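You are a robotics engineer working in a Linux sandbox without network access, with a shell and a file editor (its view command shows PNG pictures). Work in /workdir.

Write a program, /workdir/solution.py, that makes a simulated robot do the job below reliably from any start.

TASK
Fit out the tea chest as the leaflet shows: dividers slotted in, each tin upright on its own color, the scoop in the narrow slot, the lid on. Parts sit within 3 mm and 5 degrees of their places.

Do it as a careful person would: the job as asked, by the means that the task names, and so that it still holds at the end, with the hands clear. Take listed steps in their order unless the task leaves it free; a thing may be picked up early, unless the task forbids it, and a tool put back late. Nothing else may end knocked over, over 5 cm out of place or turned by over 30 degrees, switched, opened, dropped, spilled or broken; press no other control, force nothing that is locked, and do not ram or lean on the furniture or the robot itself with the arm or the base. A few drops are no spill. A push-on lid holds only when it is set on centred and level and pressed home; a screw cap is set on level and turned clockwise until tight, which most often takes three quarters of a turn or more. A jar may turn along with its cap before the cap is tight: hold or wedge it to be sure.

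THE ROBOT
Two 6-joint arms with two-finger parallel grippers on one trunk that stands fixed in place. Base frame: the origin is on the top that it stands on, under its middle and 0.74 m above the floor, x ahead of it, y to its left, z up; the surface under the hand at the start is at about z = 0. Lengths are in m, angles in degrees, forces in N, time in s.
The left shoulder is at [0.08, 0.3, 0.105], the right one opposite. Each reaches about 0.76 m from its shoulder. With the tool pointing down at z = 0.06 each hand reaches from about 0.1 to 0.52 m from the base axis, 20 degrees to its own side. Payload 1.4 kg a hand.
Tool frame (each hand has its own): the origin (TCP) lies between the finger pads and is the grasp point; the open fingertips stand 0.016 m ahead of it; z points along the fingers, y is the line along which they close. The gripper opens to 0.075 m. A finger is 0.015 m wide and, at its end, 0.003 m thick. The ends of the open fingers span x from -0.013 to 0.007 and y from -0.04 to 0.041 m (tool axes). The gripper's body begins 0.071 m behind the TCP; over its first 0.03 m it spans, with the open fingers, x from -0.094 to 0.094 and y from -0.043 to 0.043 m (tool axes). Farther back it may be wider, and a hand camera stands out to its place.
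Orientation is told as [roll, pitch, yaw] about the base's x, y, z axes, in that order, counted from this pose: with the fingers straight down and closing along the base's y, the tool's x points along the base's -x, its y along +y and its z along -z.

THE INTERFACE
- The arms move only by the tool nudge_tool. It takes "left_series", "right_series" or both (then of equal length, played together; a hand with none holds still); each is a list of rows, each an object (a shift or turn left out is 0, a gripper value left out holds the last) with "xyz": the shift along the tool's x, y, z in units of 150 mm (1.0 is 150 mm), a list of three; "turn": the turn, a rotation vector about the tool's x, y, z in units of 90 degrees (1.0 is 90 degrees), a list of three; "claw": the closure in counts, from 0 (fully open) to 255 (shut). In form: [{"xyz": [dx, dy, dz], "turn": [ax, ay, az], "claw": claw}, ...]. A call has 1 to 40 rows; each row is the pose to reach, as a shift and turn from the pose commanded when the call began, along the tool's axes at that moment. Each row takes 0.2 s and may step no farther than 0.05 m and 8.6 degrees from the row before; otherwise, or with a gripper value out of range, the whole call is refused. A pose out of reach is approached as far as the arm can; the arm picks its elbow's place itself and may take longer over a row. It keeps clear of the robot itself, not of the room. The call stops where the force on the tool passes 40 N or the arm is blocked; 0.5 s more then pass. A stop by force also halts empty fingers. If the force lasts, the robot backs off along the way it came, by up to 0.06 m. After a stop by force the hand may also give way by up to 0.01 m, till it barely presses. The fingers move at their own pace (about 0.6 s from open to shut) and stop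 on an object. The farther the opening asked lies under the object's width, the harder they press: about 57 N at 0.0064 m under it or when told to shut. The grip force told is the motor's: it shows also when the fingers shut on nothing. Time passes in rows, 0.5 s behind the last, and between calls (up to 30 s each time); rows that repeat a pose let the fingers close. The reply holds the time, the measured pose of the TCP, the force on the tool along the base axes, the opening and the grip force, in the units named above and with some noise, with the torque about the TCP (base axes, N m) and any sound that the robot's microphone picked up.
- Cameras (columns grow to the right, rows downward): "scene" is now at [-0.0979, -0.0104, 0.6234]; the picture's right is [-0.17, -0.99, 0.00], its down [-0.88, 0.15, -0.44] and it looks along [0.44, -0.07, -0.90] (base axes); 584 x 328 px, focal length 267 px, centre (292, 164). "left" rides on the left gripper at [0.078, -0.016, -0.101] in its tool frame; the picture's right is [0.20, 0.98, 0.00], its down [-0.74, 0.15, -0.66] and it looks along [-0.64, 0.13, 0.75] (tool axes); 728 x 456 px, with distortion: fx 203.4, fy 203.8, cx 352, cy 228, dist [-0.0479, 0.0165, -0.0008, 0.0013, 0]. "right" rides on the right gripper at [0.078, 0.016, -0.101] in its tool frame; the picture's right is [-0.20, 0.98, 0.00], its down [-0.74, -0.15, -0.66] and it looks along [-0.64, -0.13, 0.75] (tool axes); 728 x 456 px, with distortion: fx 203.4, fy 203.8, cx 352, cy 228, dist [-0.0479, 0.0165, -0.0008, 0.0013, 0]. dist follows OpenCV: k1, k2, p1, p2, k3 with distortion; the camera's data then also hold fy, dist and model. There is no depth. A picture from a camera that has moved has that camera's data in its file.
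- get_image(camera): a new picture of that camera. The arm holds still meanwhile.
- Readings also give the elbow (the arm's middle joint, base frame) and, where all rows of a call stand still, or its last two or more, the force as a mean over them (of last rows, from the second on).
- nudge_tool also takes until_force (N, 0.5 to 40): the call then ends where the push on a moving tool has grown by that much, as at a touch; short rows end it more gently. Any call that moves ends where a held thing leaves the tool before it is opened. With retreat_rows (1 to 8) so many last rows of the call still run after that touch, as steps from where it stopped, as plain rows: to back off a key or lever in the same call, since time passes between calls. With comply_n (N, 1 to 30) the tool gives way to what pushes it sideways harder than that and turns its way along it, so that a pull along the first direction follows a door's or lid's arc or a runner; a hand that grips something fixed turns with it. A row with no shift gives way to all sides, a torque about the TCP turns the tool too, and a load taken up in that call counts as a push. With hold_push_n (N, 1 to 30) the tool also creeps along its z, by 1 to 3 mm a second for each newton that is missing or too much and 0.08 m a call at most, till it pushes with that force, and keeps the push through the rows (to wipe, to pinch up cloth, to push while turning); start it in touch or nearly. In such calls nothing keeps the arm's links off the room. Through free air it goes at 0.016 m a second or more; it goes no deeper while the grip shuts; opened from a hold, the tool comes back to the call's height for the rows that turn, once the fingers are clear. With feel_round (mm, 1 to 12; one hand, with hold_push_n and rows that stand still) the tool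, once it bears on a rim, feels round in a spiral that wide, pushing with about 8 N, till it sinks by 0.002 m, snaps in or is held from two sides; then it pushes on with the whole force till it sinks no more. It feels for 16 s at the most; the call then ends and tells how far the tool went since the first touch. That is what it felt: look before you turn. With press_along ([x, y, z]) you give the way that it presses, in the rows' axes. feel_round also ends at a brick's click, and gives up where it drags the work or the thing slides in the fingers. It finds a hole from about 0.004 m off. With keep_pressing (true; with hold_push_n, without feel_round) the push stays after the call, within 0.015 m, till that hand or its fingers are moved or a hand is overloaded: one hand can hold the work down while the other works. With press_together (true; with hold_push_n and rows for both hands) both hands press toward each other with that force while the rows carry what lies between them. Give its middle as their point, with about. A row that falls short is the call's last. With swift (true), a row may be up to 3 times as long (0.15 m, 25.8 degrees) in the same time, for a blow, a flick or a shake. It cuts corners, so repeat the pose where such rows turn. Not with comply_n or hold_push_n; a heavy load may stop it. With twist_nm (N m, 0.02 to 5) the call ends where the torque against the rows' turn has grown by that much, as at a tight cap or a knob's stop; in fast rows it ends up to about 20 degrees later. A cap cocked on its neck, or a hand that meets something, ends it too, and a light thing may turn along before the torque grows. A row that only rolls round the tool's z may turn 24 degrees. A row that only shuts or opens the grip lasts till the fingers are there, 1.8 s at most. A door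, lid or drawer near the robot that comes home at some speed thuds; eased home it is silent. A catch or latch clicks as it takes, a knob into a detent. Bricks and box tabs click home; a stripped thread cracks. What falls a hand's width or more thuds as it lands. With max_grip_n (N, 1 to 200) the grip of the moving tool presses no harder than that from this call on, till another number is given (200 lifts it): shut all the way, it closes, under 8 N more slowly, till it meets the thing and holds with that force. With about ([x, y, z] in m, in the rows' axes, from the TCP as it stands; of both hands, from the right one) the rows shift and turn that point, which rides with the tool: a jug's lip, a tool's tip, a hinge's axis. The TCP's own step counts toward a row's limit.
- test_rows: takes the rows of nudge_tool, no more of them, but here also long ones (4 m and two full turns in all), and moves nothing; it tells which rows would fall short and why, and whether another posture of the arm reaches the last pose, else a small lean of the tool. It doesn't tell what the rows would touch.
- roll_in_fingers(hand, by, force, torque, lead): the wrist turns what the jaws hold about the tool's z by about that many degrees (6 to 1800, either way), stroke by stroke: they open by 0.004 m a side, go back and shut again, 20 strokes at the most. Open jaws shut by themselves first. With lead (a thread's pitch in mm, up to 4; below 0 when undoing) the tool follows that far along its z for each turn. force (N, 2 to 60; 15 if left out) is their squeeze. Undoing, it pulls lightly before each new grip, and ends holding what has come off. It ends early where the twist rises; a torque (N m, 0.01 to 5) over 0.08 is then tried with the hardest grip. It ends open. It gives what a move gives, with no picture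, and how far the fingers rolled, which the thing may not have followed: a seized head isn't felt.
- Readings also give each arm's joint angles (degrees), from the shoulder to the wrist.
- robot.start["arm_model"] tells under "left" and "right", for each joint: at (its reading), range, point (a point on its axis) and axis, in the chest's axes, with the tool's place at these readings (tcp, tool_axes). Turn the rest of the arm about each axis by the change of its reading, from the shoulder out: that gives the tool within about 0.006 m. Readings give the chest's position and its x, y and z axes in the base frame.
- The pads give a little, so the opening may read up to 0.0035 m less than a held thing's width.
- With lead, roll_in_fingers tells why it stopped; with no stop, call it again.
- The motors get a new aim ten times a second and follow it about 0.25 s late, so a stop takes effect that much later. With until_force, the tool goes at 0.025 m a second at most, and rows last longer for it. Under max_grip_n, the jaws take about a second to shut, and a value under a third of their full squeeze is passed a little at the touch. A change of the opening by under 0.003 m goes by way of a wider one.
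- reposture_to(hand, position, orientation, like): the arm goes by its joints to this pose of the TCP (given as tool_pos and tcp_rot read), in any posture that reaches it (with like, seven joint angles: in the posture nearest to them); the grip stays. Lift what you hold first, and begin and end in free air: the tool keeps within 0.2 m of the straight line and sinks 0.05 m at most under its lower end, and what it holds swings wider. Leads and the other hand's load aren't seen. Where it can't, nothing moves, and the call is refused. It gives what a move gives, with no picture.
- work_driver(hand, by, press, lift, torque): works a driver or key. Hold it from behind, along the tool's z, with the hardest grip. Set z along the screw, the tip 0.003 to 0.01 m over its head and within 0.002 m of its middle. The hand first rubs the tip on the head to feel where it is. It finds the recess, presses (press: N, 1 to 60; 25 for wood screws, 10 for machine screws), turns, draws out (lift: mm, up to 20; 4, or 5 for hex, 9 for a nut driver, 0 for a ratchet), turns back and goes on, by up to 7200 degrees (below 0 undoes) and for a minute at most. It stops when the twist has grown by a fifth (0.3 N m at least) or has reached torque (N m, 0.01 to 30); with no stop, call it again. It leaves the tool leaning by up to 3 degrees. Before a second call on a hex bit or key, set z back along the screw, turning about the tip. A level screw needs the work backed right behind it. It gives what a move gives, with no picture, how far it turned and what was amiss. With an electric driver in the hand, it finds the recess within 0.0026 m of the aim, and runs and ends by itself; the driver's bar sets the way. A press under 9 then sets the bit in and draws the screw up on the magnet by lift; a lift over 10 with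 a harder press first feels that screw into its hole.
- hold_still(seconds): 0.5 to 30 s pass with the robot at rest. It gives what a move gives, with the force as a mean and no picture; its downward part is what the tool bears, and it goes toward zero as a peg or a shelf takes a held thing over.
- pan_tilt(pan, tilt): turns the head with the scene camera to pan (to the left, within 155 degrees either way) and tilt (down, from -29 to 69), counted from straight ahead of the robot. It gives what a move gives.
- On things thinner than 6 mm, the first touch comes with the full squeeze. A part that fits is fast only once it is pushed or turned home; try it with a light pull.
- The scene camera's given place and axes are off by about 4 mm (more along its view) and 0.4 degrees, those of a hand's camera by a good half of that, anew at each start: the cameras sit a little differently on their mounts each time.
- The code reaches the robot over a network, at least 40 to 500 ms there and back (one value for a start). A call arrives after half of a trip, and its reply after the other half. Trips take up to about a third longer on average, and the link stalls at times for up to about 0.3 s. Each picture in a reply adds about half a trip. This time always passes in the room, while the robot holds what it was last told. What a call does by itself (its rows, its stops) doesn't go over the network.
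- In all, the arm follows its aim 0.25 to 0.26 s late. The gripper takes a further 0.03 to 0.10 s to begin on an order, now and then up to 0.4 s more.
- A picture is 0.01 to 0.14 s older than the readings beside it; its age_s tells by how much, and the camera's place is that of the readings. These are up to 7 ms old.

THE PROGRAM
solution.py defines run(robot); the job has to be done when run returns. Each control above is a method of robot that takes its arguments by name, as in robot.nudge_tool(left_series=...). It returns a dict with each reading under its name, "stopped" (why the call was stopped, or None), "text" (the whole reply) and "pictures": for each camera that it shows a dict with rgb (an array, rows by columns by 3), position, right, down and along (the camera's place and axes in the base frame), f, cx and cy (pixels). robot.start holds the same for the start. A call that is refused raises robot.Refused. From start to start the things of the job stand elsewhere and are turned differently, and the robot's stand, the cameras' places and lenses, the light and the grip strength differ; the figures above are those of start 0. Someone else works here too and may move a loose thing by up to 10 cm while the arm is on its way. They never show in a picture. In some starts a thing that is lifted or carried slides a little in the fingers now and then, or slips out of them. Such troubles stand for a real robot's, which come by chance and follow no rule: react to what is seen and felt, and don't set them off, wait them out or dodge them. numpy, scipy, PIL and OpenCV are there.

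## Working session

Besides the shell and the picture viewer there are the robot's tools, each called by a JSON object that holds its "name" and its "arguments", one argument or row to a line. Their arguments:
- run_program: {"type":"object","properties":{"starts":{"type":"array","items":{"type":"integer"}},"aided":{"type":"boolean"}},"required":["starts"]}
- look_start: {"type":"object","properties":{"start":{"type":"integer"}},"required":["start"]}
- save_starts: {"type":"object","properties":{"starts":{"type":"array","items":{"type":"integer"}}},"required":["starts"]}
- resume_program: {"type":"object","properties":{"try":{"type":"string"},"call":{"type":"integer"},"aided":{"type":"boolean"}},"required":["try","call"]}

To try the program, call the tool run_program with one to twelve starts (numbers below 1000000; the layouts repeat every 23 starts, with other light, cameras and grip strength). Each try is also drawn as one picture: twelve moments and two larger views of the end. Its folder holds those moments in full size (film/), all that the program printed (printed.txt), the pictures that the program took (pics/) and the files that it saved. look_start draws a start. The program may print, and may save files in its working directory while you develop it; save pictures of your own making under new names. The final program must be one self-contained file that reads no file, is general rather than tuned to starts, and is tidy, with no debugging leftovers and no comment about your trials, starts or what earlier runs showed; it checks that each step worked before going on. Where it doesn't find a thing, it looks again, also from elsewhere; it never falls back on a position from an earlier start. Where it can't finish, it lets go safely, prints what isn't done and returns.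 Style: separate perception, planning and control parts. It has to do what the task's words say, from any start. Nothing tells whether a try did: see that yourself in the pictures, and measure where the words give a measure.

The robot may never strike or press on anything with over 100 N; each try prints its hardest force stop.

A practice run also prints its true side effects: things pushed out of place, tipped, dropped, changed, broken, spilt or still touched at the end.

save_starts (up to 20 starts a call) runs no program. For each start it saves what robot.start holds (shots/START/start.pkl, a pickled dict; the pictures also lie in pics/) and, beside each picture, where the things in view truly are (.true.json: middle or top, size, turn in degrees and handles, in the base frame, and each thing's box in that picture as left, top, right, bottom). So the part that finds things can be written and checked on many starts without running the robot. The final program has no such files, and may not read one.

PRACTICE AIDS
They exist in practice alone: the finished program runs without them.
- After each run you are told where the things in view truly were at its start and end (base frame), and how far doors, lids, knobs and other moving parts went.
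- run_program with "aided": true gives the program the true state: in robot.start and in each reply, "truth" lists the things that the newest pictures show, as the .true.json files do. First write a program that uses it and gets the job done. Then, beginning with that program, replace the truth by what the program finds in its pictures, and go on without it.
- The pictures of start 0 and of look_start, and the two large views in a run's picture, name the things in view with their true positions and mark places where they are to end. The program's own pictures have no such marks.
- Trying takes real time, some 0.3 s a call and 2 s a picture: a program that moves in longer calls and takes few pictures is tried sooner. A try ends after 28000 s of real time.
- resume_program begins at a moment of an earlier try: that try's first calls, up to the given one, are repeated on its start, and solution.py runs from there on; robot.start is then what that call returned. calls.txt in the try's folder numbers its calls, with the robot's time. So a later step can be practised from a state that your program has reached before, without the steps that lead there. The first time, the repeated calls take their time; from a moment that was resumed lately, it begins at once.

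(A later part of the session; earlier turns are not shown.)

View /tmp/m.png

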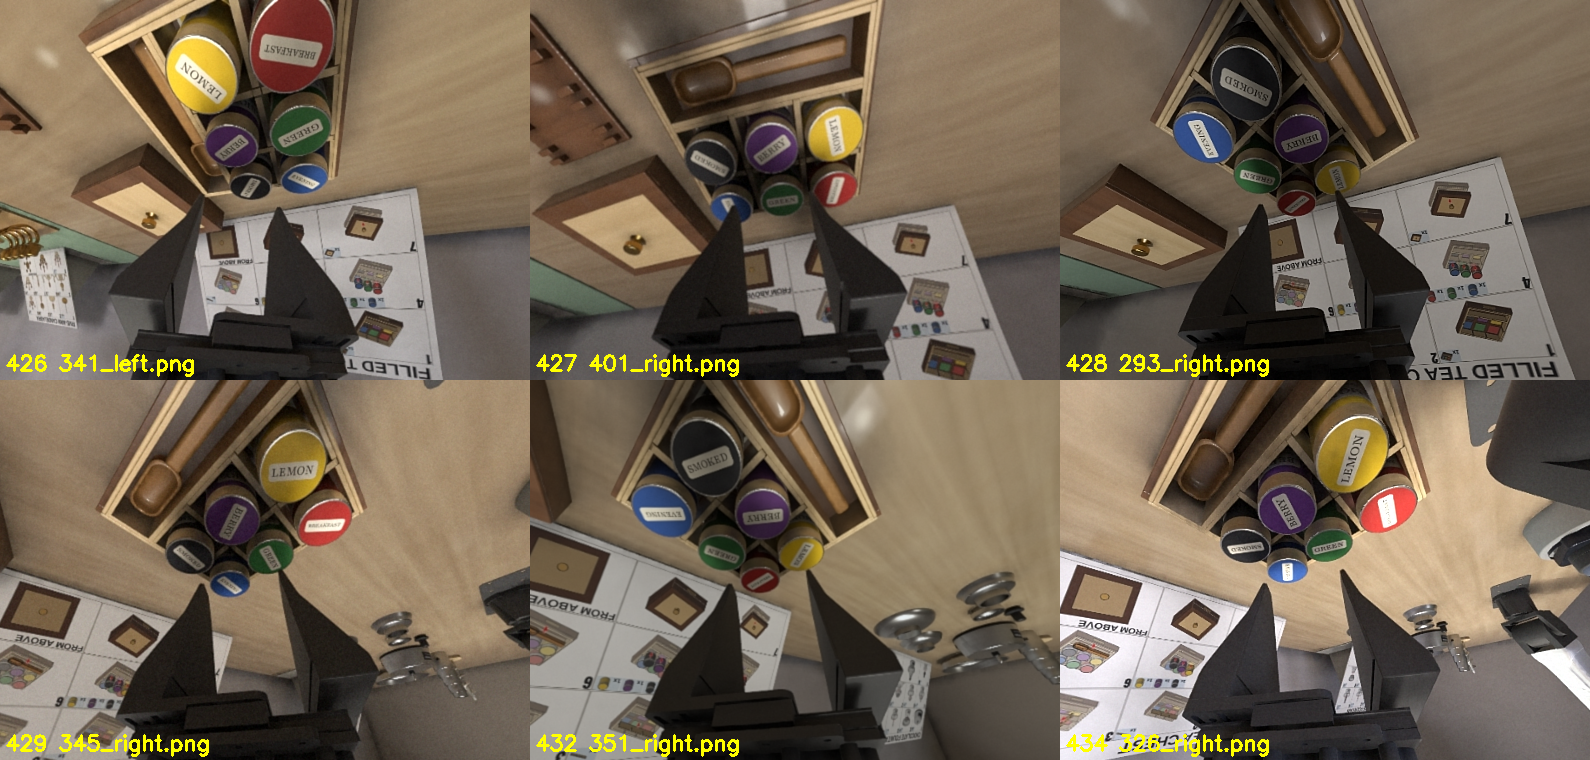

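View /tmp/m2.png

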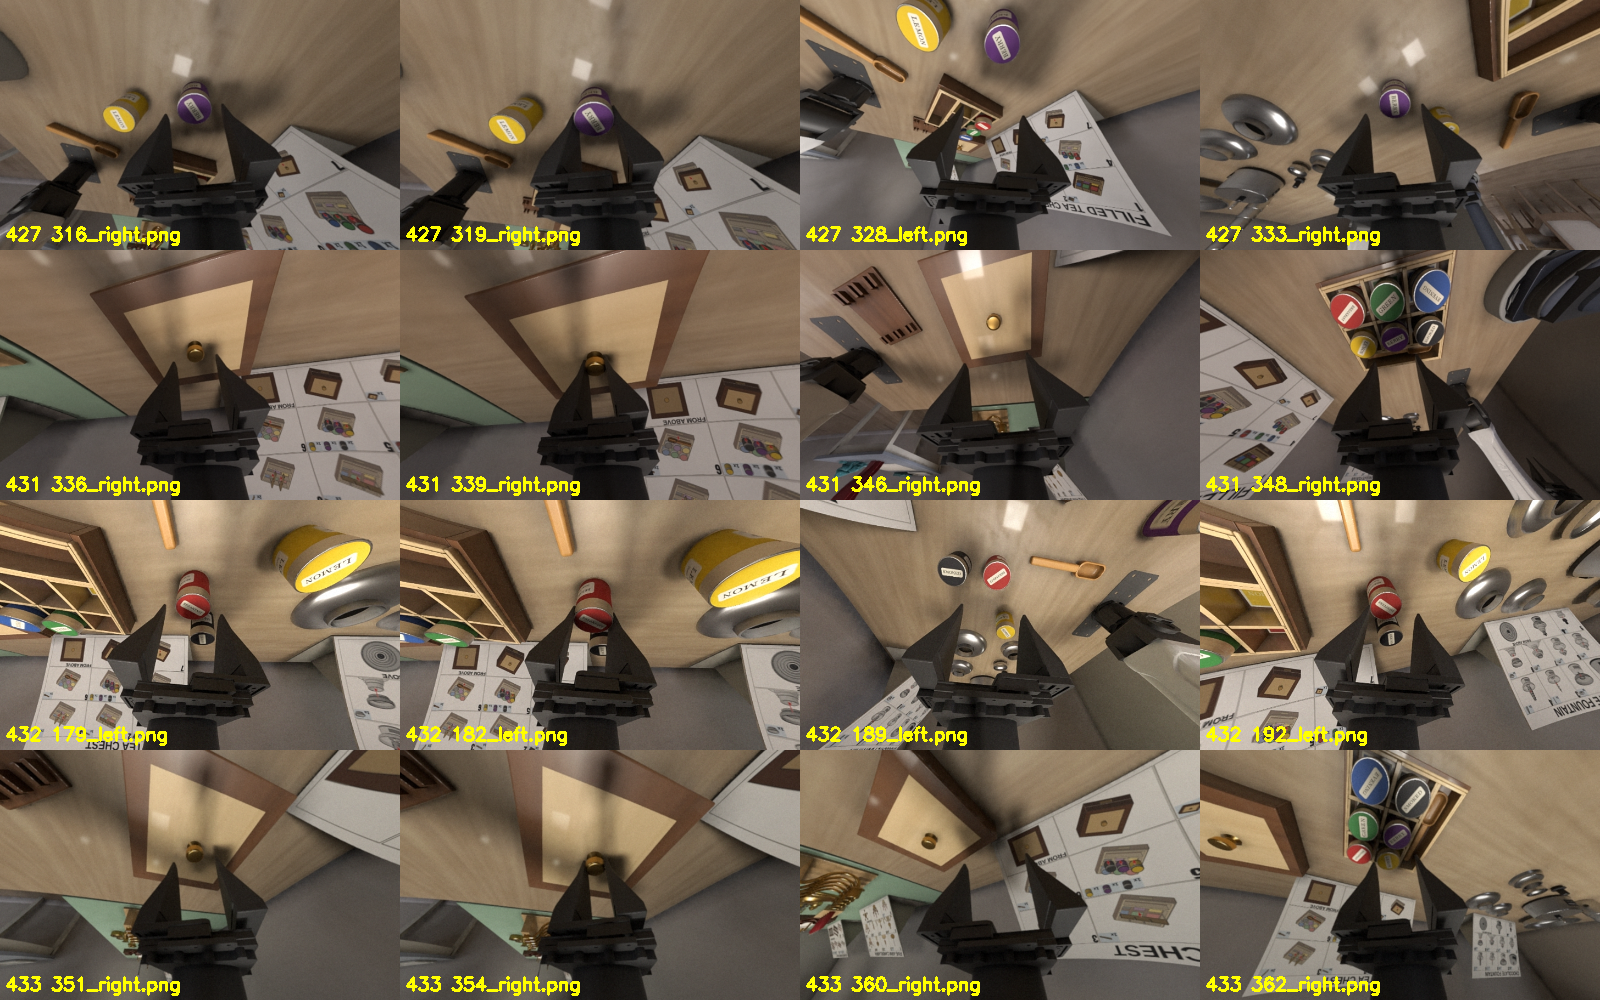

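```bash
cd /workdir; cmp solution.py runs/063_start424/solution.py && echo same; grep -nE "DBG|open\(|pickle|truth|import |print\(|sleep|[Ss]tart [0-9]|run [0-9]|trial|TODO" solution.py; grep -n "^# [A-Z]" solution.py; grep -nE "#" solution.py | grep -v "=====" | cut -c1-150 | sed 's/.*#/#/' | head -90
```

```text
same
7:from collections import namedtuple
8:from contextlib import suppress
9:from functools import cached_property
10:from operator import itemgetter
12:import cv2
13:import numpy as np
14:from scipy.spatial.transform import Rotation
2603:                print(f"While withdrawing, {error}.")
2616:            print(f"Stopped, as {error}.")
2619:            print(f"Not in place: {', '.join(part.name for part in self.to_do())}.")
17:# Geometry
120:# What the things look like.  Each has its origin in the middle of its foot.
133:# The leaflet's cells, as (column, row), in the order of its steps.
137:# Mixes of red, green and blue (relative to the table) in which a thing stands out.  Those of the
319:# A pattern lists likenesses, each with a weight and the spots where it is expected.
429:# A finger's section at several depths along the tool: (z, thickness, least x, greatest x).
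500:# The robot keeps a hand out of these boxes round its arms' feet, and its fingers that far from the upper arm.
505:# The things of the job
853:# Perception
1119:# Ways in which a part may have moved in the fingers: along the tool's x and z, and in pitch.
1123:# How far a thing may be from its supposed pose if it stands on the table.
1129:# The reaches within which a thing is sought, one after another.
1131:# Shifts that help a fit off edges which only look like the right ones.
1536:# Planning
1541:# Of ways round obstacles: how much higher, arched by how many degrees, and how much farther out.
1874:# Control
2254:# The job
# Geometry
# the pose from which the robot counts orientations
# with the hand's camera toward x
# What the things look like.  Each has its origin in the middle of its foot.
# heights in the chest
# the top's radius is that of its colour
# a tin's side shows its colour between these heights
# a fallen tin, with its cap toward x
# the scoop's bowl begins at that x
# The leaflet's cells, as (column, row), in the order of its steps.
# Mixes of red, green and blue (relative to the table) in which a thing stands out.  Those of the
# colours are zero or less for the table, for steel and for white.
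# leniency for edges that a shadow can turn from light to dark
# A pattern lists likenesses, each with a weight and the spots where it is expected.
# A finger's section at several depths along the tool: (z, thickness, least x, greatest x).
# The robot keeps a hand out of these boxes round its arms' feet, and its fingers that far from the upper arm.
# The things of the job
# where a hand's camera last found it
# places where it was sought in vain since then
# from its seat in the chest or the rest, as measured last
# to get it right in the chest; for the lid, since the chest was measured
# stands in for it while it is astray
# the y up to which the job's own things have been found
# Perception
# The tint tells which edge it is; the whole of its rise tells where that edge lies.
# lest rounding errors pile up
# Ways in which a part may have moved in the fingers: along the tool's x and z, and in pitch.
# How far a thing may be from its supposed pose if it stands on the table.
# The reaches within which a thing is sought, one after another.
# Shifts that help a fit off edges which only look like the right ones.
# a wrong fit has misled it
# the fingers are dark
# ---- finding things roughly
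# ---- measuring them
# it may have pushed them
# its weight can only draw it out of the fingers
# Planning
# over all loose things, wherever they stand
# the cost of a move from which a better one is sought
# Of ways round obstacles: how much higher, arched by how many degrees, and how much farther out.
# postures beyond which the robot wouldn't go
# Control
# what it holds, and that part's pose in the tool frame
# readings, and the chest's pose in the tool frame at them
# how far it goes in at first, and by how much it may seem to fall short
# from, to, how wide
# turns the near end of the divider to its x axis
# height, shift toward that corner, and tilt in degrees
# The job
# of a part's foot, when it comes over the chest
# ---- getting about
# ---- finding things
# ---- handling
# which jams on a divider that is drawn out aslant
# else it has sunk back to where it stood
# ---- setbacks
```

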